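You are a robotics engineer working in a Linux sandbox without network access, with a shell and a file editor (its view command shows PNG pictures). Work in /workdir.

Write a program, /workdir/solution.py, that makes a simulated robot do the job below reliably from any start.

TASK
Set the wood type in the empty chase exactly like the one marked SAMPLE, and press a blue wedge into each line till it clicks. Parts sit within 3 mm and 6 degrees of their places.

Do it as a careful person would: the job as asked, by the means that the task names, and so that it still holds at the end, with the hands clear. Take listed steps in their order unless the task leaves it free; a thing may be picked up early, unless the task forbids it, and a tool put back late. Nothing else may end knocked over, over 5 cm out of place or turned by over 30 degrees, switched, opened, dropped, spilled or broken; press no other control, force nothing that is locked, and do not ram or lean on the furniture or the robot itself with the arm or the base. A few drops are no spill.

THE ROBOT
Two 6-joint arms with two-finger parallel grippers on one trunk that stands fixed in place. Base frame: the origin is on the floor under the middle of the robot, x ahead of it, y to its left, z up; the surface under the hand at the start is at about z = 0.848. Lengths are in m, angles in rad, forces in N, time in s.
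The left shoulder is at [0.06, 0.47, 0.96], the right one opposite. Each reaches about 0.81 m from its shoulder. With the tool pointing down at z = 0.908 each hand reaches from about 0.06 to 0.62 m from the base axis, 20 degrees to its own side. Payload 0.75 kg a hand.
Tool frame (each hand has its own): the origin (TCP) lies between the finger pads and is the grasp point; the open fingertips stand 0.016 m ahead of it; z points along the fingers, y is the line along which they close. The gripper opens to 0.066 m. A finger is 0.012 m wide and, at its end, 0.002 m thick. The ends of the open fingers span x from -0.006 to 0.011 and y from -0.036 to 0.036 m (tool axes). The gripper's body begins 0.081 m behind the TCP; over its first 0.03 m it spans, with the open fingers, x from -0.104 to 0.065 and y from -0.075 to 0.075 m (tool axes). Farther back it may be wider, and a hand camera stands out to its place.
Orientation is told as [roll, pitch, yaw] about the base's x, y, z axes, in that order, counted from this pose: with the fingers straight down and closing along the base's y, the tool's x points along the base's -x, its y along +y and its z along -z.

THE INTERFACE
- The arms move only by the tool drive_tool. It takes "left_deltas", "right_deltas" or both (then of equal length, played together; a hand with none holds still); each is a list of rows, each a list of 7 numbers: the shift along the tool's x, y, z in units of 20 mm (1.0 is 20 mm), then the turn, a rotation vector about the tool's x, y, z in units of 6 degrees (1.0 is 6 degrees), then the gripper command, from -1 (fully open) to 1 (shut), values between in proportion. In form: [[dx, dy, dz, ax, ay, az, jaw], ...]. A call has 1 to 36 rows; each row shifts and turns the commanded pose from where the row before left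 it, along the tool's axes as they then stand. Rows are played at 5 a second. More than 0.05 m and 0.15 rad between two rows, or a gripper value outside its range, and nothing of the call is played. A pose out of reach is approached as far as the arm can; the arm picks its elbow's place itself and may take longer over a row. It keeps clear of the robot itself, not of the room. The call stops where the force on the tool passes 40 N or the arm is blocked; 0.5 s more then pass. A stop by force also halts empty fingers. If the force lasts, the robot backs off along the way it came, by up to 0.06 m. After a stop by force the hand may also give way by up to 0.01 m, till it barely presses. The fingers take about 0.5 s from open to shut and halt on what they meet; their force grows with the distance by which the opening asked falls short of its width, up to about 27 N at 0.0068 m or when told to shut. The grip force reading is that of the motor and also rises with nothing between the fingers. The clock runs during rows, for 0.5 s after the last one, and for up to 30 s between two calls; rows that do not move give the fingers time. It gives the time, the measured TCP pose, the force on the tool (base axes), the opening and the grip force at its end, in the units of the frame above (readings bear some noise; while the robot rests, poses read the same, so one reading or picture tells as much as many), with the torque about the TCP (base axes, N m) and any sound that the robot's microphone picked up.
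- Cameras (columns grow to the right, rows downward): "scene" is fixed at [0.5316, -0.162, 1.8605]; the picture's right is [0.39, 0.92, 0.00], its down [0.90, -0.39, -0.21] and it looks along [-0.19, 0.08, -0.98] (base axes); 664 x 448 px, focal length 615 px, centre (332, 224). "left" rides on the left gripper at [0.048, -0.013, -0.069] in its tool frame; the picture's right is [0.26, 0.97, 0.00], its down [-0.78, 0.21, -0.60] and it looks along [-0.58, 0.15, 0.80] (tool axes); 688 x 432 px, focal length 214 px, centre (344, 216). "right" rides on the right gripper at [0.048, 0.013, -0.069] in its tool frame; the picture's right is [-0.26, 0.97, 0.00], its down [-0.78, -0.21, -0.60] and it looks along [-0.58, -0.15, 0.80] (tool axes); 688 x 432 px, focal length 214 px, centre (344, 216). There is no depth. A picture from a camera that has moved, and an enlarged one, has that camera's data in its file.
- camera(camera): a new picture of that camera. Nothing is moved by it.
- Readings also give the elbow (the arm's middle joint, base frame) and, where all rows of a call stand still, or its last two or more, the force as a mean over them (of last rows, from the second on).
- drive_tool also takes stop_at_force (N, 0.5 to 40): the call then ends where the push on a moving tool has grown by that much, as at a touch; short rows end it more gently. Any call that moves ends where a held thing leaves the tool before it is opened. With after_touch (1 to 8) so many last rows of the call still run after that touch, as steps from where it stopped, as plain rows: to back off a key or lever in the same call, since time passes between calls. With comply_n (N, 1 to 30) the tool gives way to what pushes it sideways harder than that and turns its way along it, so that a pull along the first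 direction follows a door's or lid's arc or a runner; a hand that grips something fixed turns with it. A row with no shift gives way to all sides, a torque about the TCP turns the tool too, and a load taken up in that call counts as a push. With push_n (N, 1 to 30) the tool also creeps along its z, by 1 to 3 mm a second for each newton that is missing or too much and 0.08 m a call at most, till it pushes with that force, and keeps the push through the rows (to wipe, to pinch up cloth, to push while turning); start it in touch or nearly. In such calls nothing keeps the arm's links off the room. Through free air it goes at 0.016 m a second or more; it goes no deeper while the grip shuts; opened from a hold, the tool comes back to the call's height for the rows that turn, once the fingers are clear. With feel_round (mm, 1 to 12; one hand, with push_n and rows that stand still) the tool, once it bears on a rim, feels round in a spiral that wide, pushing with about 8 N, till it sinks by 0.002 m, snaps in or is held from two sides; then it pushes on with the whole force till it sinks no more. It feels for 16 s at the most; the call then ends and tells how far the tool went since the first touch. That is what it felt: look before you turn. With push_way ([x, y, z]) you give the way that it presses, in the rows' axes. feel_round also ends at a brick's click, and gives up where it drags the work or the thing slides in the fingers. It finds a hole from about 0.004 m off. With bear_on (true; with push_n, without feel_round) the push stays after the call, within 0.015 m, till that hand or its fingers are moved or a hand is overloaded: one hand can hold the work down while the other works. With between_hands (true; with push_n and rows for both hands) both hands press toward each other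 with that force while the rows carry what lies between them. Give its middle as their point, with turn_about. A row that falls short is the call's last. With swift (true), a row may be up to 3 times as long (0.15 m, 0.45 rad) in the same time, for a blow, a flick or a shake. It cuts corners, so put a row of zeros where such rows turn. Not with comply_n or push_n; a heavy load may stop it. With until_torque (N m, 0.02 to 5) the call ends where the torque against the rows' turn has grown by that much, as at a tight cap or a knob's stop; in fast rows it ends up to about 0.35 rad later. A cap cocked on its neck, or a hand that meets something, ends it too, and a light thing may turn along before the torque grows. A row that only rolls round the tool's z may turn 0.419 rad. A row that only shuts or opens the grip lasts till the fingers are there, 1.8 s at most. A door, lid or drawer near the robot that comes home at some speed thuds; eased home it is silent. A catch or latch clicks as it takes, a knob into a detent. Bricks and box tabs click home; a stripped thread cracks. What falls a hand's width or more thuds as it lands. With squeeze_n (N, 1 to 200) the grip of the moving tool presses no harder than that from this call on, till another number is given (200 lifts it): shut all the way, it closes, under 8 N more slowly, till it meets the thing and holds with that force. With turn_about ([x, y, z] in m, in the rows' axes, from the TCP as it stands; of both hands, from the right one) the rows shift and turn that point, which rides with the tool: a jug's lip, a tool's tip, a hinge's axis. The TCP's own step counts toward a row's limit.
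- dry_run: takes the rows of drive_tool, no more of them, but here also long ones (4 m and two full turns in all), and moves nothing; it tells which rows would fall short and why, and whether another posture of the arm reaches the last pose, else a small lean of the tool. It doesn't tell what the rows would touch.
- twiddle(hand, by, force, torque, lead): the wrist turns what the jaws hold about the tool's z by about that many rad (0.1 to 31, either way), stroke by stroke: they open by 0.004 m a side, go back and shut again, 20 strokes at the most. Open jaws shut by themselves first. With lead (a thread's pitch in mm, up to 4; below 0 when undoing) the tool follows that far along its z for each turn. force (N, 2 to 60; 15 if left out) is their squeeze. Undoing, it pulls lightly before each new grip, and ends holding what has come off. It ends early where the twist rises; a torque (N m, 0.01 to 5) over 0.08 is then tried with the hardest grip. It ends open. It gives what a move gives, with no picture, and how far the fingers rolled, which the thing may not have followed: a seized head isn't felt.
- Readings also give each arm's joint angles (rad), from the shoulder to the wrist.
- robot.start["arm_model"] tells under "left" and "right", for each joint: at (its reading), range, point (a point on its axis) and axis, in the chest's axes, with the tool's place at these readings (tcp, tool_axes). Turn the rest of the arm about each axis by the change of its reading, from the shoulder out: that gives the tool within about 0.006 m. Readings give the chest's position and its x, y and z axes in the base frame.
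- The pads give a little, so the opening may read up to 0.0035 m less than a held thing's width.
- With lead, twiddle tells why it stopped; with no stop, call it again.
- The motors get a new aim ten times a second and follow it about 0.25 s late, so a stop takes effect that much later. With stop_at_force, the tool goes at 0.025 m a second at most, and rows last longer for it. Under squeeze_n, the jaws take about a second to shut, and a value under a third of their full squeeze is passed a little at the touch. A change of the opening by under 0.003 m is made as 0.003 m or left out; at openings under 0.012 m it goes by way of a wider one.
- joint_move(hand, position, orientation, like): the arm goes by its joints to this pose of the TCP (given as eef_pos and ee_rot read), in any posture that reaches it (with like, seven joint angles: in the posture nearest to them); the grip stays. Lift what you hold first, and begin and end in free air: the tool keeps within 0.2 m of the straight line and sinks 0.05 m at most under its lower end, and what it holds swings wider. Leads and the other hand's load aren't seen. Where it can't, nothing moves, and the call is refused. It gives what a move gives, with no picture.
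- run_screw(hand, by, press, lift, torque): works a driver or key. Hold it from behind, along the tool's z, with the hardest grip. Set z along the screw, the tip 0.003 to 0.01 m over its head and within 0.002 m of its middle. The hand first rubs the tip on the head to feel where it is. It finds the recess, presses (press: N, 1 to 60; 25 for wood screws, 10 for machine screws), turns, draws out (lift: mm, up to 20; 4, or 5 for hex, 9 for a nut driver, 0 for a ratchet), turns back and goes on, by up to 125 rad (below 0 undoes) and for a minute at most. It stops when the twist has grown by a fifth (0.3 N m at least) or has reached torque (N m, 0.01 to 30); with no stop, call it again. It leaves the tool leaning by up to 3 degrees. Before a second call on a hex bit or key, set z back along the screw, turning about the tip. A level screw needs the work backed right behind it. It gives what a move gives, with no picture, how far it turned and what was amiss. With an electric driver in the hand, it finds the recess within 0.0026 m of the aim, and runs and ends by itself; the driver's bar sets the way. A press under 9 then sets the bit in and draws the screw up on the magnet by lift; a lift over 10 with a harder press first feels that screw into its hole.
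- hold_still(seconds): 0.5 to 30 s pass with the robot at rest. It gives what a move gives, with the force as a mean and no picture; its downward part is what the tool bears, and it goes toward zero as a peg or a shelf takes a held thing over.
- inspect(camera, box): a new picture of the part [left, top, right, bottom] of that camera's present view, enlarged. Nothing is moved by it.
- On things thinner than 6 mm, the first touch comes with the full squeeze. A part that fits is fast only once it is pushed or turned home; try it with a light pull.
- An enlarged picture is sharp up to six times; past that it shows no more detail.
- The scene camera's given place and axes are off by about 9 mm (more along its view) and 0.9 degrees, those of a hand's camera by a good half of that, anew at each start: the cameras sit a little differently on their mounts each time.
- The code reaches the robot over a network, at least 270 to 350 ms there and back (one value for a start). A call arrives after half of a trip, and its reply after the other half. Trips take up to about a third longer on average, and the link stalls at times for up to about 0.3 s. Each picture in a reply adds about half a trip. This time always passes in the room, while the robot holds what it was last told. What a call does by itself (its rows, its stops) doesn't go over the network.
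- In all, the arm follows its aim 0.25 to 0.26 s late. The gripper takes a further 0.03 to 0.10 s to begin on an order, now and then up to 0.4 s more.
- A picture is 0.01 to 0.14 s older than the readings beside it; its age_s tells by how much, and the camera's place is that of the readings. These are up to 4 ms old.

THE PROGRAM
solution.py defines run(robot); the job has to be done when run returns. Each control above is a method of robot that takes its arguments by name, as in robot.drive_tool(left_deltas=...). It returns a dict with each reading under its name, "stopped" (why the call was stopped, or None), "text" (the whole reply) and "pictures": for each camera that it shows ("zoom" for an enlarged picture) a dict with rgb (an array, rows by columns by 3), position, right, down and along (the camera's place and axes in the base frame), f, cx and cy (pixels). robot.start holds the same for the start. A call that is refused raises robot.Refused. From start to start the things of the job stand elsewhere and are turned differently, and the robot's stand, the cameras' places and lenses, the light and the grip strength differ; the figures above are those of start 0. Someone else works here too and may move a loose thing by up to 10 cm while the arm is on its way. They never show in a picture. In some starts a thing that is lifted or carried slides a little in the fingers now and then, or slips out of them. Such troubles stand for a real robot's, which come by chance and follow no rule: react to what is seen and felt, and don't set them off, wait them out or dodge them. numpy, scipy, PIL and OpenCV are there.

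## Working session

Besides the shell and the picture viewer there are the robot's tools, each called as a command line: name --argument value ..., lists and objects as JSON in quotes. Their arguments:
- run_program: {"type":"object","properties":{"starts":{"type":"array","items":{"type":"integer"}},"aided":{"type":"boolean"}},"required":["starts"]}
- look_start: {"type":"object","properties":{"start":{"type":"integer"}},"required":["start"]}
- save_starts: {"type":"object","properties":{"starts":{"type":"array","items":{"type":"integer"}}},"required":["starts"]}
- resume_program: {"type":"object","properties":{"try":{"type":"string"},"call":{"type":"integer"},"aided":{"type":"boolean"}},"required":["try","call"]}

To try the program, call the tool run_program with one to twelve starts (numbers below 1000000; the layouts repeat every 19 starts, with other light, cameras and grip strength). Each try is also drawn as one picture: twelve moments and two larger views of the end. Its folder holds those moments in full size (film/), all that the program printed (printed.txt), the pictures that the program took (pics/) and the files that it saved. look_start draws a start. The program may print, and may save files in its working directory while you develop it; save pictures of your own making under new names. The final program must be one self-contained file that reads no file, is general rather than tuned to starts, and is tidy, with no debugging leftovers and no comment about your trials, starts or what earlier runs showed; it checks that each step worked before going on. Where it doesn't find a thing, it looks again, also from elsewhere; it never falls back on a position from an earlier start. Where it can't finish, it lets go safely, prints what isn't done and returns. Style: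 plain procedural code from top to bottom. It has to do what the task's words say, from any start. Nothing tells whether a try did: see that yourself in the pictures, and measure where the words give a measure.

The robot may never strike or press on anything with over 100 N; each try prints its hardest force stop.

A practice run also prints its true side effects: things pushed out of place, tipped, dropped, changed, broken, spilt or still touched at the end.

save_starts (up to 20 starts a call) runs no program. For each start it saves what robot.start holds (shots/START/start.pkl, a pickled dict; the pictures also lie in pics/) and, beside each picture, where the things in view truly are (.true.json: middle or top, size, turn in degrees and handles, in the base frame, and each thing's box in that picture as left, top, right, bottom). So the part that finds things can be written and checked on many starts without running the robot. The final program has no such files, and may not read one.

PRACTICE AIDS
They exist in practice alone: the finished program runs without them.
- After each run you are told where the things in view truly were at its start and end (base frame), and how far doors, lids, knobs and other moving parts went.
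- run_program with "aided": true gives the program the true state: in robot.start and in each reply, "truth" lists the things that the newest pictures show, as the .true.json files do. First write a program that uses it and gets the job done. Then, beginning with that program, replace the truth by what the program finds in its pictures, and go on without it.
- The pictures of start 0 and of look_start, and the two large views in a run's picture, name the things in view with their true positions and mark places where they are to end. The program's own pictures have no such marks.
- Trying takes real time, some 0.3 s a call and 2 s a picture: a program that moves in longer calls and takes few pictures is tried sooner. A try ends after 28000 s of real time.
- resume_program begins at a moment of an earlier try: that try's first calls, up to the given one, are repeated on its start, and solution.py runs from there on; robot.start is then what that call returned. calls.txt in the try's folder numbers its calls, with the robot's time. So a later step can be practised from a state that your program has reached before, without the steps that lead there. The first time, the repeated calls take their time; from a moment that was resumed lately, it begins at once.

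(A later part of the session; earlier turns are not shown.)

```bash
cd /workdir && cat src/p3_arm.py src/p5_hand.py
```

```text
# ---------------------------------------------------------------- the arms

def new_arm(start, hand):
    """What is known of an arm: its aim, its friction, its camera's mount and its reading errors."""
    aim = frame(Rotation.from_euler("xyz", start[hand + "_ee_rot"]).as_matrix() @ DOWN, start[hand + "_eef_pos"])
    return SimpleNamespace(aim=aim, opening=0.066, mount=inverse(aim) @ view_of(start["pictures"][hand]).pose,
                           lag=np.zeros((6, 10)), lag_doubt=np.tile(np.eye(10), (6, 1, 1)),
                           errors=np.zeros(len(ARM_ERRORS)), doubt=spread_of(*ARM_ERRORS), misses=0,
                           calibrated=False, load=None, grasp=None, taken_at=None)


def read_joints(job, hand):
    rotation = Rotation.from_euler("xyz", job.reading[hand + "_ee_rot"]).as_matrix() @ DOWN
    return joints_for(hand, frame(rotation, job.reading[hand + "_eef_pos"]))


def true_tool(hand, errors, q):
    """The tool pose for read joints, given the errors of the joints, the scene frame and the tool."""
    return shift(*errors[6:9]) @ turn("z", errors[9]) @ forward(hand, q + errors[:6]) @ from_twist(errors[10:])


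def joints_to_read(job, hand, tools):
    errors = job.arms[hand].errors
    scene = shift(*errors[6:9]) @ turn("z", errors[9])
    return joints_for(hand, inverse(scene) @ tools @ inverse(from_twist(errors[10:]))) - errors[:6]


def tool_now(job, hand):
    return true_tool(hand, job.arms[hand].errors, read_joints(job, hand))


def play(job, hand, aims):
    """Send a series of aims to an arm, listening for a click and minding its load."""
    arm, rows = job.arms[hand], []
    for aim in aims:
        twist = to_twist(inverse(arm.aim) @ aim)
        count = int(max(np.linalg.norm(twist[:3]) / 0.045, np.linalg.norm(twist[3:]) / 0.14)) + 1
        for part in [arm.aim @ from_twist(twist * k / count) for k in range(1, count + 1)]:
            row = to_twist(inverse(arm.aim) @ part) / np.repeat([0.02, np.radians(6)], 3)
            rows.append([float(value) for value in row] + [float(1 - arm.opening / 0.033)])
            arm.aim = part
    for first in range(0, len(rows), 36):
        job.reading = job.robot.drive_tool(**{hand + "_deltas": rows[first:first + 36]})
        job.clicked |= "click" in job.reading["text"] or "snap" in job.reading["text"]
        stopped = job.reading["stopped"] or ("out of reach" in job.reading["text"] and "a pose is out of reach")
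        if stopped:
            arm.aim = forward(hand, read_joints(job, hand))
        dropped = arm.load is not None and job.reading[hand + "_width"] < 0.006
        if dropped:
            arm.load = None
        require(not dropped, "a part slipped out of the fingers")
        require(not stopped, stopped)


def set_jaws(job, hand, opening):
    job.arms[hand].opening = opening
    play(job, hand, [job.arms[hand].aim] * 2)
    return job.reading[hand + "_width"]


def lag_of(job, hand, q, way):
    """How far each joint stays behind its aim when it goes that way, and the terms this is learnt from."""
    reach = np.linalg.norm((forward(hand, q)[:3, 3] - shoulder(hand))[:2]) - 0.5
    posture = 0.008 * (q - [0.0, 0.5, 1.3, 0.0, 1.1, 0.0])
    terms = np.array([[0.008, 0.05 * reach, 0.004 * sign, 0.02 * sign * reach, *posture] for sign in way])
    return way * FRICTION + np.sum(terms * job.arms[hand].lag, axis=1), terms


def learn_lag(arm, terms, way, short):
    for j in np.flatnonzero(way):
        spread = arm.lag_doubt[j] @ terms[j]
        gain = spread / (terms[j] @ spread + 0.004 ** 2)
        arm.lag[j] += gain * np.clip(short[j], -0.02, 0.02)
        arm.lag_doubt[j] -= np.outer(gain, spread)
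        arm.lag_doubt[j, 0, 0] += 0.02


def move(job, hand, goals, step=0.03, press=None):
    """Go through tool poses on straight lines, leading each joint by its lag.

    A move that may touch something is given press, the force with which it is to bear down.
    After any other, what is left over corrects the lag.
    """
    arm, q = job.arms[hand], read_joints(job, hand)
    dead_band = np.sort([q + lag_of(job, hand, q, np.full(6, sign))[0] for sign in (-1, 1)], axis=0)
    aim = np.clip(joints_for(hand, arm.aim), *dead_band)
    way, start, aims = np.zeros(6), tool_now(job, hand), []
    for goal in goals:
        first, last = joints_to_read(job, hand, start), joints_to_read(job, hand, goal)
        heights = np.array([forward(hand, last + nudge)[2, 3] for nudge in TINY * np.eye(6)])
        levers = (forward(hand, last)[2, 3] - heights) / TINY
        count = int(max(distance(goal, start) / step, np.abs(last - first).max() / (4 * max(step, 0.008)))) + 1
        for share in np.arange(1, count + 1) / count:
            tool = true_tool(hand, arm.errors, first + share * (last - first))
            tool[:3, 3] = start[:3, 3] + share * (goal[:3, 3] - start[:3, 3])
            target = joints_to_read(job, hand, tool) + (press or 0.0) * levers / STIFFNESS
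            moving = np.abs(target - q) > 0.001
            way[moving], q[moving] = np.sign(target - q)[moving], target[moving]
            aim[way != 0] = (q + lag_of(job, hand, q, way)[0])[way != 0]
            aims.append(forward(hand, np.clip(aim, *JOINT_LIMITS)))
        start = goal
    play(job, hand, aims + aims[-1:])
    if press is None:
        learn_lag(arm, lag_of(job, hand, q, way)[1], way, q - read_joints(job, hand))


def miss_of(tool, goal):
    """How far a tool pose is from its goal at the pads. The height counts for less."""
    gap = (carry(tool, PAD) - carry(goal, PAD)) * [1, 1, 0.6]
    return max(np.linalg.norm(gap), np.linalg.norm(to_twist(inverse(goal) @ tool)[3:]) / 9)


def settle(job, hand, goal, within=0.0015):
    """Repeat small corrections till the fingertips are at the goal, asking for less as they go on."""
    misses = [miss_of(tool_now(job, hand), goal)]
    while misses[-1] > np.interp(len(misses), (3, 7), (within, 0.005)):
        require(len(misses) < 4 or min(misses[-3:]) < 0.005, "the hand did not get to its place")
        move(job, hand, [goal], 0.01)
        misses.append(miss_of(tool_now(job, hand), goal))


def raised(pose, height):
    return shift(0, 0, height) @ pose


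def tool_over(point, heading, tilt, skew=0.0):
    """The tool with its pads at a point, its camera toward heading and its fingers tilted that way."""
    return shift(*point) @ turn("z", heading + np.pi) @ frame(DOWN) @ turn("y", tilt) @ turn("x", skew) @ shift(*-PAD)


def travel(job, hand, goals):
    """Go up, across above everything that stands in the work area, and down to the goal."""
    here, level = tool_now(job, hand), job.table + 0.075
    way = [raised(pose, max(0.0, level - pose[2, 3])) for pose in (here, goals[0])]
    move(job, hand, way + goals)


def park(job, hand):
    point, heading = ((0.30, 0.58, 1.02), -1.57) if hand == "left" else ((0.12, -0.22, 1.02), 2.2)
    goal = tool_over(point, heading, 0.0)
    if np.linalg.norm(goal[:3, 3] - tool_now(job, hand)[:3, 3]) > 0.04:
        move(job, hand, [raised(tool_now(job, hand), max(0.0, 0.97 - tool_now(job, hand)[2, 3])), goal], 0.04)


def hand_view(job, hand, point=None, span=None):
    tool = tool_now(job, hand)
    camera = tool @ job.arms[hand].mount
    view = take_view(job, hand, camera, point, span)
    view.pose, view.tool, view.opening = camera, tool, job.reading[hand + "_width"]
    return view


def guess_mounts(views, mount):
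    """A few places round the given one from which the fingertips' outline would fall on edges."""
    steps = np.arange(-0.018, 0.0181, 0.0012)
    offsets = np.stack(np.meshgrid(steps, steps, 1.8 * steps), axis=-1).reshape(-1, 3) @ mount[:3, :3].T
    score = -20 * np.sum(offsets ** 2, axis=1)
    for view in views:
        view.pose = mount
        points, ways = finger_model(view.opening)[::2].transpose(1, 0, 2)
        across = unit(project(view, points + 1e-4 * ways) - project(view, points))[:, ::-1] * [-1, 1]
        tones, pixels = cv2.GaussianBlur(view.tones, (0, 0), 2.0), project(view, points - offsets[:, None])
        rise = sample(tones, pixels - 4 * across) - sample(tones, pixels + 4 * across)
        score += np.maximum(np.tanh(0.7 * rise.max(axis=2)), -0.5 * np.tanh(rise.min(axis=2))).mean(axis=1)
    guesses = []
    for _ in range(4):
        guesses.append(shift(*offsets[score.argmax()]) @ mount)
        score[np.linalg.norm(offsets - offsets[score.argmax()], axis=1) < 0.003] = -np.inf
    return guesses


def fit_mount(views, mount, fitted):
    """Draw a guess of the camera's pose on the hand onto the fingertips. Also gives the share of outline found."""
    stiffness = np.linalg.inv(spread_of(0.006, 0.006, 0.009, 0.003, 0.003, 0.003))
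    for reach in (8, 6, 4, 3, 2):
        gaps, found = [], []
        for view in views:
            view.pose = fitted
            points, ways = finger_model(view.opening).transpose(1, 0, 2)
            pixels, across, clear = find_edges(view, points, ways, reach)
            moved = [carry(fitted @ from_twist(-nudge) @ inverse(fitted), points)
                     for nudge in np.vstack([np.zeros(6), TINY * np.eye(6)])]
            gaps.append(np.sum((project(view, moved) - pixels) * across, axis=2))
            found.append(clear)
        offset = to_twist(inverse(mount) @ fitted)
        step, share = robust_step(np.hstack(gaps), np.hstack(found), reach, stiffness, offset)
        fitted = fitted @ from_twist(step)
    return fitted, share


def calibrate(job, hand):
    """Find where the hand's camera sits by looking at the fingertips over the table."""
    arm, views, fits = job.arms[hand], [], [(None, 0.0)]
    for k in range(7):
        arm.opening = (0.064, 0.046)[k % 2]
        point = (0.42 + 0.03 * job.setbacks, SIDE[hand] * (0.42 - 0.05 * k), 1.03)
        move(job, hand, [tool_over(point, -SIDE[hand] * np.pi / 2, 0.3)], 0.04)
        set_jaws(job, hand, arm.opening)
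        views.append(hand_view(job, hand, carry(tool_now(job, hand), [0.003, 0, 0]), 0.09))
        if k > 0:
            fits += [fit_mount(views[-2:], arm.mount, guess) for guess in guess_mounts(views[-2:], arm.mount)]
        mount, share = max(fits, key=lambda fit: fit[1])
        if share > 0.95:
            break
    note("mount", hand, to_twist(inverse(arm.mount) @ mount) * 1e3, share)
    require(share > 0.8, "a hand camera does not show its fingertips")
    arm.mount, arm.calibrated = mount, True


def apparent_doubt(job, hand, pose):
    """How a thing's apparent pose depends on the arm's errors, and the covariance of that pose."""
    arm, q = job.arms[hand], read_joints(job, hand)
    believed = inverse(pose) @ true_tool(hand, arm.errors, q)
    slopes = np.array([to_twist(believed @ inverse(true_tool(hand, arm.errors + nudge, q)) @ pose)
                       for nudge in TINY * np.eye(len(arm.errors))]).T / TINY
    return slopes, slopes @ arm.doubt @ slopes.T + spread_of(0.0015, 0.0015, 0.0015, 0.012, 0.012, 0.02)


def sight(job, hand, model, pose, beside):
    """Measure a thing's pose with the hand's camera and learn the arm's errors from it.

    While those are little known, the things beside it help.
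    """
    arm = job.arms[hand]
    slopes, usual = apparent_doubt(job, hand, pose)
    blur = np.sqrt(np.trace(usual[:3, :3]) / 3)
    view = hand_view(job, hand, middle_of(model, pose), model.size.max() + 0.04 + 10 * blur + 0.02 * job.setbacks)
    beside = [thing for thing in beside if distance(thing[1], pose) < 0.13]
    held = [(arm.load, view.tool @ inverse(arm.grasp))] if arm.load else []
    rough = blur > 0.006 and model is not job.frame
    astray = usual + spread_about(frame(pose[:3, :3].T, model.middle), 0.004, 0.004, 0.008, 0.15, 0.15, 0.15)
    stray = is_stray(job, (model, pose))
    doubts = [usual] if rough or model is job.frame else [astray if stray else usual, astray]
    seen = pose
    for doubt in doubts:
        start = seen if doubt is doubts[0] else pose
        seen = fit_colours(view, start, doubt, [(model, start)] + (beside if rough else []), held)
        screens = held + [(other, seen @ inverse(pose) @ place if doubt is usual else place) for other, place in beside]
        if rough:
            found = likeness(view, model, seen, screens, 2 * SLACK) > 0.8
            doubt = doubt + spread_of(0.002, 0.002, 0.003, 0.03, 0.03, 0.01)
            fit = likeness(view, model, seen, screens, 2 * SLACK)
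        else:
            seen, fit = locate(view, model, [pose, seen], doubt, screens)
            least = 0.86 - leniency(job.setbacks)
            found = fit > least - 0.09 and (model is job.frame or is_there(job, view, model, seen, screens, least))
        note("rough" if rough else "sight" if doubt is usual else "astray", hand, model.size[0] * 1e3, "blur", blur * 1e3, to_twist(inverse(pose) @ seen) * 1e3, fit, view=(view, model, seen, screens))
        if found:
            break
    arm.misses = 0 if found else arm.misses + (not stray)
    require(found, "a thing is not where it was last seen")
    gain = arm.doubt @ slopes.T @ np.linalg.inv(doubt)
    arm.errors += gain @ to_twist(inverse(pose) @ seen)
    arm.doubt = arm.doubt - gain @ slopes @ arm.doubt + 0.004 * spread_of(*ARM_ERRORS)
    return tool_now(job, hand) @ inverse(view.tool) @ seen


def sight_held(job, hand):
    """Measure how the load sits in the fingers. False if the picture doesn't tell."""
    arm = job.arms[hand]
    model, pad = arm.load, arm.grasp @ shift(*PAD)
    closing = np.round(pad[:3, 1])
    pad[:3, :3] = cv2.Rodrigues(np.cross(pad[:3, 1], closing))[0] @ pad[:3, :3]
    pad[:3, 3] -= closing * np.dot(closing, pad[:3, 3] - model.middle)
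    pose = tool_now(job, hand) @ shift(*PAD) @ inverse(pad)
    view = hand_view(job, hand, middle_of(model, pose), 0.075)
    seen, fit = pose, 0.0
    for slack, swing in [(1, 0.0)] + [(3, swing) for swing in (0.0, 0.7, -0.7, 1.4, -1.4)]:
        if not swing or fit < 0.8:
            start = pose @ pad @ turn("y", swing) @ inverse(pad)
            doubt = spread_about(pad, 0.002 * slack, 0.0004, 0.002 * slack, 0.005, 0.04 * slack ** 2, 0.008)
            other, better = locate(view, model, [start, fit_colours(view, start, doubt, [(model, start)])], doubt)
            if better > fit + 0.04:
                seen, fit = other, better
    note("held", hand, model.size[0] * 1e3, to_twist(inverse(pad) @ inverse(pose) @ seen @ pad) * 1e3, fit, view=(view, model, seen, ()))
    if fit > 0.72:
        arm.grasp = inverse(seen) @ view.tool
    return fit > 0.72


# ---------------------------------------------------------------- handling the parts

def approach(job, hand, model, pose, tool, beside):
    """Come down over a thing, looking at it, to a little above a tool pose in its frame. Gives its pose."""
    arm, height = job.arms[hand], 0.03 + max(depth_of(model, pose, pose @ tool), 0.004)
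    if arm.misses > 2:
        arm.errors, arm.doubt, arm.misses = np.zeros(len(ARM_ERRORS)), spread_of(*ARM_ERRORS), 0
    for attempt in range(4):
        blur = np.sqrt(np.trace(apparent_doubt(job, hand, tool_now(job, hand))[1][:3, :3]) / 3)
        (move if attempt else travel)(job, hand, [raised(pose @ tool, height if blur < 0.008 else 0.12)])
        seen = sight(job, hand, model, pose, beside)
        if blur < 0.006:
            break
    require(blur < 0.006, "the hand's place stays unclear")
    return seen


def depth_of(model, pose, tool):
    """How far the pads lie below the top of a thing."""
    return carry(pose, model.corners)[:, 2].max() - carry(tool, PAD)[2]


def let_go(job, hand):
    here, job.arms[hand].load = tool_now(job, hand), None
    set_jaws(job, hand, min(job.reading[hand + "_width"] + 0.016, 0.066))
    move(job, hand, [raised(here, 0.002), raised(here, 0.035)], 0.012)


def pick(job, hand, part, grasp, width):
    """Take a loose part and measure how it sits in the fingers."""
    arm, others = job.arms[hand], others_than(job, part)
    arm.opening = width + 0.015
    seen = approach(job, hand, *part, grasp, others + parts_set(job))
    goal = arm.taken_at = eased(job, hand, seen @ grasp, 0.3)
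    settle(job, hand, raised(goal, 0.014 + depth_of(part[0], seen, goal)), 0.002)
    move(job, hand, [goal], 0.008)
    settle(job, hand, goal, 0.0018)
    note("at grasp", to_twist(inverse(goal) @ tool_now(job, hand)) * 1e3)
    arm.grasp, job.loose = inverse(seen) @ tool_now(job, hand), others
    gripped = abs(set_jaws(job, hand, 0.0) + 0.001 - width) < 0.004
    note("shut", job.reading[hand + "_width"] * 1e3, width * 1e3, job.reading[hand + "_gripper_force"])
    if not gripped:
        let_go(job, hand)
    require(gripped, "the fingers missed a part")
    arm.load = part[0]
    move(job, hand, [raised(goal, 0.04)], 0.015)
    sight_held(job, hand)


def put_down(job, hand, spot):
    """Lower the load onto a spot, step by step till the hand no longer follows, and release it."""
    arm = job.arms[hand]
    travel(job, hand, [raised(eased(job, hand, spot @ arm.grasp, 0.4), 0.035)])
    sight_held(job, hand)
    goal = eased(job, hand, spot @ arm.grasp, 0.4)
    lowest = [carry(pose, arm.load.skin[:, 0])[:, 2].min() for pose in (spot, goal @ inverse(arm.grasp))]
    goal = raised(goal, lowest[0] - lowest[1])
    move(job, hand, [raised(goal, 0.012)], 0.01)
    for depth in np.arange(-0.002, 0.02, 0.004):
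        before = tool_now(job, hand)
        move(job, hand, [raised(goal, -depth)], 0.005, press=0.0)
        note("put", depth * 1e3, to_twist(inverse(spot) @ tool_now(job, hand) @ inverse(arm.grasp)) * 1e3, job.reading[hand + "_contact_force"])
        if before[2, 3] - tool_now(job, hand)[2, 3] < 0.0018:
            break
    require(distance(tool_now(job, hand), goal) < 0.014, "something lies where a part was to be put")
    job.last_put = spot
    let_go(job, hand)


def seat(job, hand, slot, chase):
    """Tip the load in against one wall of its line, level it, close it up and lower it. True if it went in."""
    arm, place = job.arms[hand], chase @ slot.place
    wall = np.sign(carry(inverse(place), shoulder(hand))[1])
    edge, grasp = shift(0, wall * BODY / 2, 0), inverse(place) @ eased(job, hand, place @ arm.grasp, 0.08)

    def at(along, across, height, roll=0.0):
        tipped = edge @ turn("x", -wall * roll) @ inverse(edge)
        return place @ shift(slot.way * along, wall * across, height) @ tipped @ grasp

    def offset():
        note("seat", to_twist(inverse(place) @ tool_now(job, hand) @ inverse(arm.grasp)) * 1e3 * [slot.way, wall, 1, 1, 1, 1], job.reading[hand + "_contact_force"])
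        return (inverse(place) @ tool_now(job, hand) @ inverse(arm.grasp))[:3, 3] * [slot.way, wall, 1]

    entry, lead = (0.0, 0.0) if slot.model.colour == BLUE else (0.008, 0.003)
    move(job, hand, [at(0.008, -0.003, 0.014, 0.14)], 0.008)
    settle(job, hand, at(entry, -0.003, 0.014, 0.14))
    move(job, hand, [at(entry, -0.003, 0.002, 0.14)], 0.003, press=0.0)
    for more in (0.0, 0.0025, 0.005):
        push = 0.003 + more
        move(job, hand, [at(entry, more - 0.002, 0.001, 0.14), at(entry, push, 0.001, 0.13)], 0.002, press=0.0)
        move(job, hand, [at(entry, push, 0.001, 0.1), at(entry, push - 0.0015, 0.001 - more)], 0.002, press=0.0)
        _, across, height = offset()
        if height < 0.006 or across > 0.004:
            break
        note("AGAIN")
    if height > 0.006 or abs(across) > 0.004:
        return False
    move(job, hand, [at(-lead, across, 0.0015), at(-lead, across, -0.002)], 0.003, press=0.0)
    for more in (0.003, 0.006):
        along, _, height = offset()
        if along < 0.001 and height < 0.002:
            break
        farther = at(-lead - more * (along > 0.001), across, -0.002 - more * (height > 0.002))
        move(job, hand, [farther], 0.003, press=0.0)
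    return True


def set_part(job, hand, slot):
    """Carry the load to the chase and leave it in its slot."""
    arm = job.arms[hand]
    entry = slot.place @ shift(slot.way * 0.008, 0, 0)
    for _ in range(3):
        tool = inverse(job.chase) @ eased(job, hand, job.chase @ entry @ arm.grasp, 0.15)
        chase = approach(job, hand, job.frame, job.chase, tool, parts_set(job))
        require(sight_held(job, hand), "a part sits badly in the fingers")
        slot.filled = slot.seated = seat(job, hand, slot, chase)
        if slot.seated:
            break
        note("RETRY")
        move(job, hand, [raised(tool_now(job, hand), 0.03)], 0.008)
    require(slot.seated, "a part did not go into its line")
    job.last_put = job.chase @ slot.place
    let_go(job, hand)


def press_wedge(job, slot):
    """Press on a wedge with the shut fingertips, harder and harder, till it clicks.

    One that keeps failing to click is given up as badly seated, so that it gets set anew.
    """
    hand, tool = plan_press(job, slot)
    job.arms[hand].opening = 0.04
    goal = approach(job, hand, job.frame, job.chase, tool, parts_set(job)) @ tool
    set_jaws(job, hand, 0.0)
    settle(job, hand, raised(goal, 0.008))
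    for force in range(0, 30, 2):
        move(job, hand, [raised(goal, -0.001)], 0.003, press=force)
        miss = carry(tool_now(job, hand), FINGERTIP) - carry(goal, FINGERTIP)
        note("press", force, miss * 1e3, job.reading[hand + "_contact_force"])
        if job.clicked or np.linalg.norm(miss) > 0.008 or np.linalg.norm(job.reading[hand + "_contact_force"]) > 36:
            break
    move(job, hand, [raised(tool_now(job, hand), 0.03)], 0.008)
    slot.seated = job.clicked or job.setbacks % 4 < 3
    require(job.clicked, "a wedge did not click")


def put_loads_back(job):
    """Put down what the hands still hold. True if there was anything."""
    laden = [hand for hand in SIDE if job.arms[hand].load]
    for hand in laden:
        put_down(job, hand, plan_put_back(job, hand))
    return bool(laden)


def look_out(job, hand):
    """A wide view of the work area from a hand's camera."""
    travel(job, hand, [tool_over((0.36, 0.24 * SIDE[hand], job.table + 0.2), -0.7 * SIDE[hand], 0.6)])
    return hand_view(job, hand)


def overview(job):
    """A wide view of the work area; after setbacks the cameras take turns."""
    camera = ("scene", "right", "left")[job.setbacks % 3]
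    if camera == "scene":
        return scene_view(job)
    view = look_out(job, camera)
    park(job, camera)
    return view


def look_round(job):
    """Search for the missing parts from another side, with the cameras on the hands."""
    for hand, middle in (("left", job.tray), ("right", np.r_[job.chase[:2, 3], job.tray[2]])):
        if missing(job):
            lumps = find_lumps(look_out(job, hand), middle, parts_known(job))
            points = [point for point, _ in lumps if not in_chase(job.sample, point)]
            points.sort(key=lambda point: np.linalg.norm(point - middle))
            examine(job, points[:8], lambda point: hand_view(job, hand, point, 0.1))
            park(job, hand)


def take_step(job, slot):
    """Do the next thing that brings a slot nearer to being done."""
    if put_loads_back(job):
        return
    if job.setbacks > 1 and not slot.filled and all(model.kind is not slot.model for model, _ in job.loose):
        look_round(job)
    plan = plan_tidying(job)
    if np.isinf(plan.cost) or job.setbacks % 3 == 2:
        if slot.filled:
            press_wedge(job, slot)
            return
        plan = min(plan_step(job, slot), plan, key=lambda plan: np.isinf(plan.cost))
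    require(np.isfinite(plan.cost), "the next part is out of sight or out of reach")
    if plan.final and slot.seated:
        require(not is_missing(job, slot.model), "a part is no longer seen in its line")
        slot.seated = False
        return
    note("STEP", plan.hand, plan.part[0].size[0] * 1e3, plan.part[1][:2, 3] * 1e3, plan.goal[:2, 3] * 1e3, "cost", plan.cost, "tilt", np.degrees(np.arcsin(np.array([plan.part[1] @ plan.grasp, plan.goal @ plan.grasp])[:, 2, 0])), plan.final, plan.part[1][2, :3], plan.goal[2, :3])
    pick(job, plan.hand, plan.part, plan.grasp, plan.width)
    if plan.final:
        set_part(job, plan.hand, slot)
    else:
        put_down(job, plan.hand, plan_put_back(job, plan.hand) if is_stray(job, plan.part) else plan.goal)


def next_slot(job):
    """The slot to work on: all the type first, then the wedges. One that keeps failing waits for the others."""
    slots = [next((slot for slot in line if not slot.filled), line[-1]) for line in job.lines if not line[-1].locked]
    return min((slot for slot in slots if slot.setbacks < MOST_SETBACKS),
               key=lambda slot: (slot.model.colour == BLUE, slot.setbacks // 5), default=None)


def clear_hands(job):
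    """Put down what is still held and take both hands away from the work."""
    for hand in list(SIDE) * 4:
        try:
            if job.arms[hand].load:
                put_down(job, hand, plan_put_back(job, hand))
            park(job, hand)
        except job.troubles as trouble:
            print("Could not clear the", hand, "hand:", trouble)
            job.setbacks += 1


def report(job):
    """Take a last look at the chase and print what isn't done."""
    if not job.lines:
        print("Not done: the sample could not be read, so nothing was set.")
        return
    view = scene_view(job, job.chase[:3, 3], 0.25)
    for number, line in enumerate(job.lines, 1):
        amiss = sum(not (slot.filled and is_set(job, view, slot)) for slot in line)
        if amiss:
            print(f"Not done: {amiss} of the parts of line {number} are not seen in their places.")
        if not line[-1].locked:
            print(f"Not done: the wedge of line {number} has not clicked.")
        elif not amiss:
            print(f"Line {number} is set and locked.")


def run(robot):
    job = SimpleNamespace(robot=robot, reading=robot.start,
                          troubles=(RuntimeError, ValueError, cv2.error, robot.Refused),
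                          scene_pose=view_of(robot.start["pictures"]["scene"]).pose,
                          arms={hand: new_arm(robot.start, hand) for hand in SIDE},
                          frame=chase_model(), table=TABLE_HEIGHT, lines=[], loose=[], before=None,
                          last_put=np.eye(4), clicked=False, setbacks=0, dice=np.random.default_rng(0))
    job = restore(job)
    for _ in range(MOST_STEPS):
        slot, job.clicked = None, False
        try:
            for hand in SIDE:
                if not job.arms[hand].calibrated:
                    calibrate(job, hand)
                park(job, hand)
            if not job.lines:
                read_sample(job, overview(job))
            checkpoint(job)
            survey(job)
            slot = next_slot(job)
            if slot is None:
                note("DONE")
                break
            job.setbacks = slot.setbacks
            take_step(job, slot)
        except job.troubles as trouble:
            note("SETBACK", str(trouble)[:80])
            print("Setback:", trouble)
            job.setbacks += 1
        if slot:
            slot.setbacks, slot.locked = job.setbacks, job.clicked and slot.filled and slot.model.colour == BLUE
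        if job.setbacks > MOST_SETBACKS:
            break
    clear_hands(job)
    report(job)
```

```bash
cd /workdir && cat src/p4_work.py
```

```text
# ---------------------------------------------------------------- planning

def strain(job, hand, tools):
    """How unwelcome tool poses are to an arm; infinite where it can't take them."""
    q = joints_to_read(job, hand, tools)
    cost = 2 * ramp(q[..., 2], 0.95, 0.5) ** 2 + ramp(np.abs(q[..., 5]), 2.7, 2.95) ** 2
    able = (q[..., 2] > 0.5) & (np.abs(q[..., 5]) < 2.95) & (q[..., 1] < 1.17) & (q[..., 4] < 2.0) & (q[..., 4] > 0.3)
    lowest = (tools[..., 2, :3] @ HAND_CORNERS.T).min(axis=-1) + tools[..., 2, 3]
    return np.where(able & (np.abs(q[..., 3]) < 2.0) & (lowest > job.table + 0.033), cost, np.inf)


def eased(job, hand, tool, most):
    """The nearest pose to this one that the arm can take, tipped about the line between the pads."""
    angles = sorted(np.linspace(-most, most, 21), key=abs)
    tools = np.array([tool @ shift(*PAD) @ turn("y", angle) @ shift(*-PAD) for angle in angles])
    able = np.isfinite(strain(job, hand, tools))
    require(able.any(), "the hand can't take the pose that a part needs")
    return tools[able.argmax()]


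def whim(job, count):
    """Chance costs that grow with the setbacks, so that what failed is tried in another way."""
    return job.dice.random(count) * max(job.setbacks - 1, 0)


def grasps_of(job, model, up=(0, 0, 1)):
    """Ways to hold a part from above, that being up in its frame: tool poses in that frame, widths and costs.

    The skew ones reach farther; the part squares itself up as the fingers shut.
    """
    axes = np.roll(np.eye(3), np.argmax(np.abs(up)) + 1, axis=0)
    axes[:, 1:] *= np.sign(axes[:, 2] @ up)
    size = np.abs(model.size @ axes)
    above = size[2] / 2 - 0.004 if axes[2, 2] > 0.5 else 0.003
    choices = [(quarter, tilt, 0.0) for quarter in range(4) for tilt in np.radians(np.arange(-45, 36, 5))]
    choices += [(quarter, tilt, skew) for quarter in range(4) for tilt in (-0.6, 0.5) for skew in (-0.25, 0.25)]
    tools = [tool_over((0, 0, above - 0.008 * abs(skew)), quarter * np.pi / 2, tilt, skew)
             for quarter, tilt, skew in choices]
    quarters, tilts, skews = np.array(choices).T
    costs = ((tilts - 0.26) / 0.35) ** 2 + 0.3 * (quarters % 2) + 14 * np.abs(skews) + whim(job, len(tools))
    return frame(axes, model.middle) @ tools, np.where(quarters % 2, size[0], size[1]), costs


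def setting_cost(tools):
    """A part goes into its line only when it is held across that line."""
    return np.where(np.abs(tools[:, 1, 1]) > 0.99, 1.0 * (tools[:, 0, 0] > 0), np.inf)


def crowding(job, part, tools, widths):
    """How nearly the fingers, opened round a part, would meet other things; infinite where they would."""
    finger = FINGER_CORNERS + np.multiply.outer(widths / 2 + 0.007, [[0, 1, 0]])
    fingers = np.concatenate([finger, finger * [1, -1, 1]], axis=1)
    points = np.array([carry(part[1] @ tool, corners) for tool, corners in zip(tools, fingers)])
    others = [other for other in near(middle_of(*part), solids(job), 0.05) if other is not part]
    room = clearance(points, others).min(axis=-1)
    return np.where(room > -0.002, 4 * ramp(room, 0.008, -0.002) ** 2, np.inf)


def plan_move(job, part, goals, goal_costs, final=False):
    """The cheapest way to take a part to one of the goals. A final move ends in the chase."""
    model, pose = part
    tools, widths, costs = grasps_of(job, model, pose[2, :3])
    costs = costs + crowding(job, part, tools, widths) + (setting_cost(tools) if final else 0.0)
    plans = []
    goals, goal_costs = goals[np.isfinite(goal_costs)], goal_costs[np.isfinite(goal_costs)]
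    for hand in SIDE:
        taking = costs + strain(job, hand, pose @ tools)
        for k in np.flatnonzero(np.isfinite(taking) & (len(goals) > 0)):
            total = taking[k] + strain(job, hand, goals @ tools[k]) + goal_costs
            plans.append(SimpleNamespace(cost=total.min(), hand=hand, part=part, grasp=tools[k], width=widths[k],
                                         goal=goals[total.argmin()], final=final))
    return cheapest(plans)


def cheapest(plans):
    return min([SimpleNamespace(cost=np.inf, goal=None), *plans], key=lambda plan: plan.cost)


def tray_spots(job):
    yaws = [turn("z", yaw) for yaw in job.upright + np.radians(np.arange(0, 360, 15))]
    return (np.array([shift(*point) for point in job.floor])[:, None] @ yaws).reshape(-1, 4, 4)


def room_cost(job, spots, others):
    """How tight it is at spots on the tray; infinite where a part and the open fingers don't fit."""
    if not others:
        return np.zeros(len(spots))
    room = np.linalg.norm(spots[:, None, :2, 3] - [middle_of(*other)[:2] for other in others], axis=2).min(axis=1)
    room -= 0.006 * np.abs(np.sin(2 * (np.arctan2(spots[:, 1, 0], spots[:, 0, 0]) - job.upright)))
    return np.where(room > 0.047, ramp(room, 0.058, 0.047) ** 2, np.inf)


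def onward_cost(job, model, spots, goal):
    """What it would cost to set a part from each of the spots."""
    tools, _, costs = grasps_of(job, model)
    onward = np.full(len(spots), np.inf)
    for hand in SIDE:
        there = costs + setting_cost(tools) + strain(job, hand, goal @ tools)
        for k in np.flatnonzero(np.isfinite(there) & (there < there.min() + 6)):
            onward = np.minimum(onward, there[k] + strain(job, hand, spots @ tools[k]))
    return onward


def others_than(job, part):
    return [other for other in job.loose if other is not part]


def plan_way_clear(job, part, place=None):
    """Move the nearest other part to a free spot: away from a place meant for this part, or else from its side."""
    others, spots = others_than(job, part), tray_spots(job)
    if place is None:
        place, others = part[1], near(middle_of(*part), others, 0.03)
    blockers = sorted(others, key=lambda other: distance(other[1], place))[:1]
    room = room_cost(job, spots, job.loose + [(part[0], place)])
    return cheapest(plan_move(job, other, spots, room) for other in blockers)


def plan_step(job, slot):
    """The next move toward filling a slot: straight there, by way of a better spot, or making room."""
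    goal, spots, plans = job.chase @ slot.place, tray_spots(job), []
    onward = onward_cost(job, slot.model, spots, goal)
    for part in job.loose:
        if part[0] is not slot.model or is_stray(job, part):
            continue
        others = others_than(job, part)
        plans.append(plan_move(job, part, goal[None], np.zeros(1), True))
        if plans[-1].cost < 1.5:
            continue
        plans.append(plan_move(job, part, spots, onward + room_cost(job, spots, others) + 1.0))
        ideal = plan_move(job, part, spots, onward + 4.0)
        if ideal.cost <= plans[-1].cost:
            plans.append(plan_way_clear(job, part, ideal.goal))
            plans[-1].cost = min(ideal.cost, 100.0) if np.isfinite(plans[-1].cost) else np.inf
    return cheapest(plans)


def resting_places(job, model, others):
    """Poses on the tray, upright or not, in which a part may be let go of, and how good they are."""
    spots = job.dice.permutation(tray_spots(job))
    room = room_cost(job, spots, others)
    spots, room = spots[np.isfinite(room)][:500], room[np.isfinite(room)][:500]
    places, costs = [], []
    for axis in "xy":
        for quarter in range(4):
            for lean in (0.0, 0.18, -0.18, 0.36, -0.36):
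                pose = turn(axis, quarter * np.pi / 2 + lean) @ shift(*-model.middle)
                places.append(spots @ raised(pose, -carry(pose, model.skin[:, 0])[:, 2].min()))
                faces_away = places[-1][:, 0, 2] * (quarter % 2)
                costs.append(2 * room + 25 * min(quarter, 4 - quarter) + 10 * abs(lean) + 3 * faces_away)
    return np.concatenate(places), np.concatenate(costs)


def plan_tidying(job):
    """The move that takes the topmost stray part that can be taken to the tray, righting it as far as it goes."""
    strays = sorted((part for part in job.loose if is_stray(job, part)), key=lambda part: -middle_of(*part)[2])
    for part in strays:
        plan = plan_move(job, part, *resting_places(job, part[0], others_than(job, part)))
        if np.isfinite(plan.cost):
            return plan
    return cheapest(plan_way_clear(job, part) for part in strays)


def plan_put_back(job, hand):
    """A free place on the tray for the part that a hand is left holding, else where it came from."""
    arm = job.arms[hand]
    places, costs = resting_places(job, arm.load, job.loose)
    costs = costs + strain(job, hand, places @ arm.grasp) + whim(job, len(costs))
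    return places[costs.argmin()] if np.isfinite(costs).any() else arm.taken_at @ inverse(arm.grasp)


def plan_press(job, slot):
    """The hand that is to press a wedge, and its pose in the chase's frame."""
    tools, _, costs = grasps_of(job, slot.model)
    for tool in tools:
        lower_half = FINGERTIP - [0.0025 * np.sign(np.round(tool[2, 0], 2)), 0, 0]
        tool[:3, 3] += [0.0015 * slot.way, 0, WEDGE_HEIGHT] - carry(tool, lower_half)
    tools = slot.place @ tools
    totals = {hand: costs + strain(job, hand, job.chase @ tools) for hand in SIDE}
    hand = min(SIDE, key=lambda hand: totals[hand].min())
    require(np.isfinite(totals[hand].min()), "a wedge is out of reach")
    return hand, tools[totals[hand].argmin()]
```

```bash
cd /workdir && sed -n 300,516p src/p1_base.py
```

```text
    return (np.vstack([model.skin[seen, 0], beside]), np.r_[paint[seen], np.full(count, model.colour)],
            np.r_[share[seen], -np.ones(count)])


# ---------------------------------------------------------------- pictures

def colour_maps(rgb):
    """How much each pixel looks like wood, dark grey, red, blue and green, from 0 to 1."""
    smooth = cv2.GaussianBlur(rgb.astype(np.float32) / 255, (0, 0), 0.7)
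    hue, sat, value = cv2.split(cv2.cvtColor(smooth, cv2.COLOR_RGB2HSV))
    warm = (hue > 15) & (hue < 55) & (sat > 0.3) & (value > 0.3)
    tint = hue - 14 * (sat - 0.6)
    table_tint = float(np.median(np.r_[tint[warm & (tint < 31) & (sat > 0.55)], np.full(2000, 25.5)]))
    value /= np.percentile(np.r_[value[warm], np.full(200, 0.6)], 75)
    green = ramp(sat, 0.12, 0.22) * ramp(np.abs(hue - 135), 50, 35)
    vivid = sat + 0.2 * ramp(value, 0.6, 0.9) + 0.22 * ramp(hue, 224, 204)
    return cv2.merge([
        ramp(tint - table_tint, 2.5, 6.5) * ramp(hue, 80, 60) * ramp(sat, 0.15, 0.28) * ramp(value, 0.12, 0.2),
        ramp(value, 0.8, 0.6) * ramp(sat * value, 0.22, 0.14) * (1 - green),
        ramp(np.abs(hue - 180), 161, 168) * ramp(sat, 0.3, 0.45),
        ramp(np.abs(hue - 211), 29, 21) * ramp(vivid, 0.48, 0.58) * ramp(value, 0.08, 0.15),
        green])


def view_of(picture):
    axes = Rotation.from_matrix(np.column_stack([picture["right"], picture["down"], picture["along"]]))
    rgb = np.asarray(picture["rgb"])
    return SimpleNamespace(rgb=rgb, maps=colour_maps(rgb), f=picture["f"],
                           tones=cv2.GaussianBlur(np.sqrt(rgb.astype(np.float32) + 20), (0, 0), 0.7),
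                           centre=np.array([picture["cx"], picture["cy"]]) - 0.5,
                           pose=frame(axes.as_matrix(), picture["position"]), tool=None, opening=None)


def project(view, points):
    local = (np.asarray(points) - view.pose[:3, 3]) @ view.pose[:3, :3]
    return local[..., :2] / np.maximum(local[..., 2:], 1e-3) * view.f + view.centre


def sample(image, pixels):
    """The image at pixels laid out as rows by columns by 2."""
    grid = pixels.astype(np.float32)
    layers = [cv2.remap(layer, grid, None, cv2.INTER_LINEAR, borderMode=cv2.BORDER_REPLICATE)
              for layer in cv2.split(image)]
    return np.stack(layers, axis=-1)


def in_picture(view, pixels):
    return np.all((pixels > 2) & (pixels < np.array(view.rgb.shape[1::-1]) - 3), axis=-1)


def top_view(view, pose, half_x, half_y, step):
    """The colour maps on a grid in the x-y plane of a pose, indexed [x, y], and the grid itself."""
    xs, ys = (np.arange(-round(half / step), round(half / step) + 1) * step for half in (half_x, half_y))
    grid = np.stack(np.meshgrid(xs, ys, [0.0], indexing="ij"), axis=-1)[:, :, 0]
    pixels = project(view, carry(pose, grid))
    return sample(view.maps, pixels) * in_picture(view, pixels)[..., None], grid


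def in_sight(view, points, screens):
    """Which points are in the picture and hidden neither by the fingers nor by the screens."""
    eye = view.pose[:3, 3]
    clear = in_picture(view, project(view, points))
    for model, pose in screens:
        start = carry(inverse(pose), eye)
        rays = carry(inverse(pose), points) - start + 1e-9
        bounds = np.array([model.corners.min(axis=0) - 0.003, model.corners.max(axis=0) + 0.003])
        cuts = (bounds[:, None] - start) / rays
        clear &= cuts.min(axis=0).max(axis=1) > np.minimum(cuts.max(axis=0).min(axis=1), 1)
    if view.tool is not None:
        start = carry(inverse(view.tool), eye)
        rays = carry(inverse(view.tool), points) - start
        along = np.clip((np.linspace(-0.068, 0.016, 29)[:, None] - start[2]) / np.maximum(rays[:, 2], 1e-6), 0, 1)
        x, y, z = np.moveaxis(start + along[..., None] * rays, -1, 0)
        back, out = 0.0165 - z, np.abs(y) - view.opening / 2
        clear &= ~np.any((back > 0) & (out > 0.001) & (out < 0.003 + 0.45 * back) & (x > -0.001 - 0.22 * back)
                         & (x < np.where(back > 0.055, 0.029, 0.0105 + 0.21 * back)), axis=0)
    return clear


# ---------------------------------------------------------------- fitting models to pictures

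def probes_in_view(view, things, screens):
    found = []
    for model, pose in things:
        points, paint, weight = probes(model, carry(inverse(pose), view.pose[:3, 3]))
        found.append((carry(pose, points), paint, weight))
    points, paint, weight = (np.concatenate(column) for column in zip(*found))
    clear = in_sight(view, points, screens)
    return points[clear], paint[clear], weight[clear]


def colours_at(maps, columns, rows, paint):
    height, width, layers = maps.shape
    rows = np.clip(rows + 0.5, 0, height - 1).astype(np.int32)
    columns = np.clip(columns + 0.5, 0, width - 1).astype(np.int32)
    return maps.take((rows * width + columns) * layers + paint)


def likeness(view, model, pose, screens=(), slack=0.0):
    """The share of a model's colours that the picture shows at this pose, or within slack of it."""
    points, paint, weight = probes_in_view(view, [(model, pose)], screens)
    if len(points) < 40:
        return 0.0
    ring = slack * view.f / distance(view.pose, pose) * np.r_[0, np.exp(2j * np.pi * np.arange(6) / 6)][:, None]
    columns, rows = project(view, points).T
    shown = (colours_at(view.maps, columns + ring.real, rows + ring.imag, paint) - 0.5) * weight
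    return 0.5 + shown.max(axis=0).sum() / np.abs(weight).sum()


def unevenness(view, model, pose, screens):
    """How unevenly the picture is shaded within the faces of a plain part, from 0 to 1."""
    points, normals = model.skin.transpose(1, 0, 2)
    facing = np.sum(unit(carry(inverse(pose), view.pose[:3, 3]) - points) * normals, axis=1)
    weight = facing * (facing > 0.15) * in_sight(view, carry(pose, points), screens) + 1e-9
    tones = sample(view.tones, project(view, carry(pose, points))[None])[0]
    face = np.unique(normals @ [1, 2, 4], return_inverse=True)[1]
    means = np.array([np.bincount(face, weight * tone) / np.bincount(face, weight) for tone in tones.T]).T
    return np.tanh(np.average(np.linalg.norm(tones - means[face], axis=1), weights=weight))


def fit_colours(view, pose, doubt, things, screens=()):
    """Search, within the covariance doubt, for the pose at which the things' colours fit best."""
    points, paint, weight = probes_in_view(view, things, screens)
    if len(points) < 40:
        return pose
    dice = np.random.default_rng(0)
    chosen = dice.permutation(len(points))[:min(350 * len(things), 700)]
    points = np.c_[carry(inverse(pose), points[chosen]), np.ones(len(chosen))].T.astype(np.float32)
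    paint, weight = paint[chosen], (weight[chosen] / np.abs(weight[chosen]).sum()).astype(np.float32)
    root = np.linalg.cholesky(doubt)
    camera = np.c_[np.eye(3, 2) * view.f, [*view.centre, 1]] @ (inverse(view.pose) @ pose)[:3]
    blur = np.sqrt(np.trace(doubt[:3, :3]) / 3) * view.f / max(camera[2, 3], 0.05)
    best, spread = np.zeros((1, 6)), 1.5
    while spread * blur > 1.0 or spread > 0.5:
        size = 2 * int(min(0.4 * spread * blur, 8)) + 1
        maps = cv2.blur(view.maps, (size, size)) if size > 1 else view.maps
        count = 1500 if spread * blur > 20 else 400
        tries = np.vstack([best, best[dice.integers(len(best), size=count)] + dice.normal(0, spread, (count, 6))])
        twists = tries @ root.T
        moves = np.tile(np.eye(4), (len(tries), 1, 1))
        moves[:, :3, :3], moves[:, :3, 3] = Rotation.from_rotvec(twists[:, 3:]).as_matrix(), twists[:, :3]
        columns, rows, depth = (camera @ moves).astype(np.float32).transpose(1, 0, 2) @ points
        depth = np.maximum(depth, 1e-3)
        score = colours_at(maps, columns / depth, rows / depth, paint) @ weight - 0.002 * np.sum(tries ** 2, axis=1)
        best, spread = tries[np.argsort(-score)[:12]], spread * 0.6
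    return pose @ from_twist(root @ best[0])


def find_edges(view, points, ways, reach, colour=None):
    """The nearest clear edge across each model edge: its pixel, the normal and whether there is one."""
    pixels = project(view, points)
    along = unit(project(view, points + 1e-4 * ways) - pixels)
    across = along[:, ::-1] * [-1, 1]
    offsets = np.arange(-reach - 1, reach + 1.01, 0.5)
    line = pixels[:, None] + offsets[:, None] * across[:, None]
    profile = sample(view.tones, np.concatenate([line + k * along[:, None] for k in (-1.5, 0, 1.5)]))
    profile = profile.reshape(3, len(points), -1, 3).mean(axis=0)
    slope = np.linalg.norm(profile[:, 2:] - profile[:, :-2], axis=2)
    before, here, after = slope[:, :-2], slope[:, 1:-1], slope[:, 2:]
    score = np.minimum(here, 0.8) * (here >= np.maximum(before, after)) * np.exp(-(offsets[2:-2] / reach) ** 2)
    if colour is not None:
        shade = np.ascontiguousarray(view.maps[..., colour])
        score *= 0.15 + 0.85 * sample(shade, line[:, 2:-2] + 2 * across[:, None])[..., 0]
    pick = np.arange(len(points)), score.argmax(axis=1)
    fine = 0.25 * (before[pick] - after[pick]) / np.minimum(before[pick] - 2 * here[pick] + after[pick], -1e-6)
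    return pixels + (offsets[2:-2][pick[1]] + fine)[:, None] * across, across, score[pick] > 0.12


def edges_in_view(view, model, pose, screens):
    """The model's visible edges, directed so that the body lies on the positive side of an outline."""
    place, way, first, second = model.edges.transpose(1, 0, 2)
    to_eye = unit(carry(inverse(pose), view.pose[:3, 3]) - place)
    facing = np.sort([np.sum(to_eye * first, axis=1), np.sum(to_eye * second, axis=1)], axis=0)
    shown = ((facing[0] * facing[1] < 0) | (facing[0] > 0.12)) & (np.abs(np.sum(to_eye * way, axis=1)) < 0.93)
    shown &= in_sight(view, carry(pose, place), screens)
    outward = np.sum(np.cross(to_eye, way) * (first + second), axis=1, keepdims=True)
    return place[shown], (way * np.where(outward < 0, -1, 1))[shown]


def robust_step(gaps, found, reach, stiffness, offset):
    """The twist that closes the gaps (as they are, then with each axis nudged), and the share closed."""
    slopes, step = (gaps[1:] - gaps[0]) / TINY, np.zeros(6)
    for _ in range(6):
        weighted = slopes * found / (1 + ((gaps[0] + step @ slopes) * 4 / reach) ** 2)
        step = -np.linalg.solve(weighted @ slopes.T + stiffness, weighted @ gaps[0] + stiffness @ offset)
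    return step, np.mean(found & (np.abs(gaps[0] + step @ slopes) < 1.3))


def fit_edges(view, model, pose, expected, doubt, screens, reaches):
    """Draw a pose onto the picture's edges; also gives the share of the edges that were found."""
    stiffness = np.linalg.inv(doubt)
    share = 0.0
    for reach in reaches:
        points, ways = edges_in_view(view, model, pose, screens)
        if len(points) < 20:
            return pose, 0.0
        pixels, across, found = find_edges(view, carry(pose, points), ways @ pose[:3, :3].T, reach,
                                           None if model.colour == DARK else model.colour)
        gaps = np.array([np.sum((project(view, carry(pose @ from_twist(nudge), points)) - pixels) * across, axis=1)
                         for nudge in np.vstack([np.zeros(6), TINY * np.eye(6)])])
        step, share = robust_step(gaps, found, reach, stiffness, to_twist(inverse(expected) @ pose))
        pose = pose @ from_twist(step)
    return pose, share


def locate(view, model, starts, doubt, screens=(), reaches=(11, 7, 5, 3, 2, 2)):
    """The best edge fit from several starting poses, the first being the expected one.

    Gives the pose and how well, from 0 to 1, the picture shows its edges and colours.
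    """
    fits = []
    for start in starts:
        pose, share = fit_edges(view, model, start, starts[0], doubt, screens, reaches)
        fits.append((pose, (share + 2 * likeness(view, model, pose, screens)) / 3))
    return max(fits, key=lambda fit: fit[1])
```

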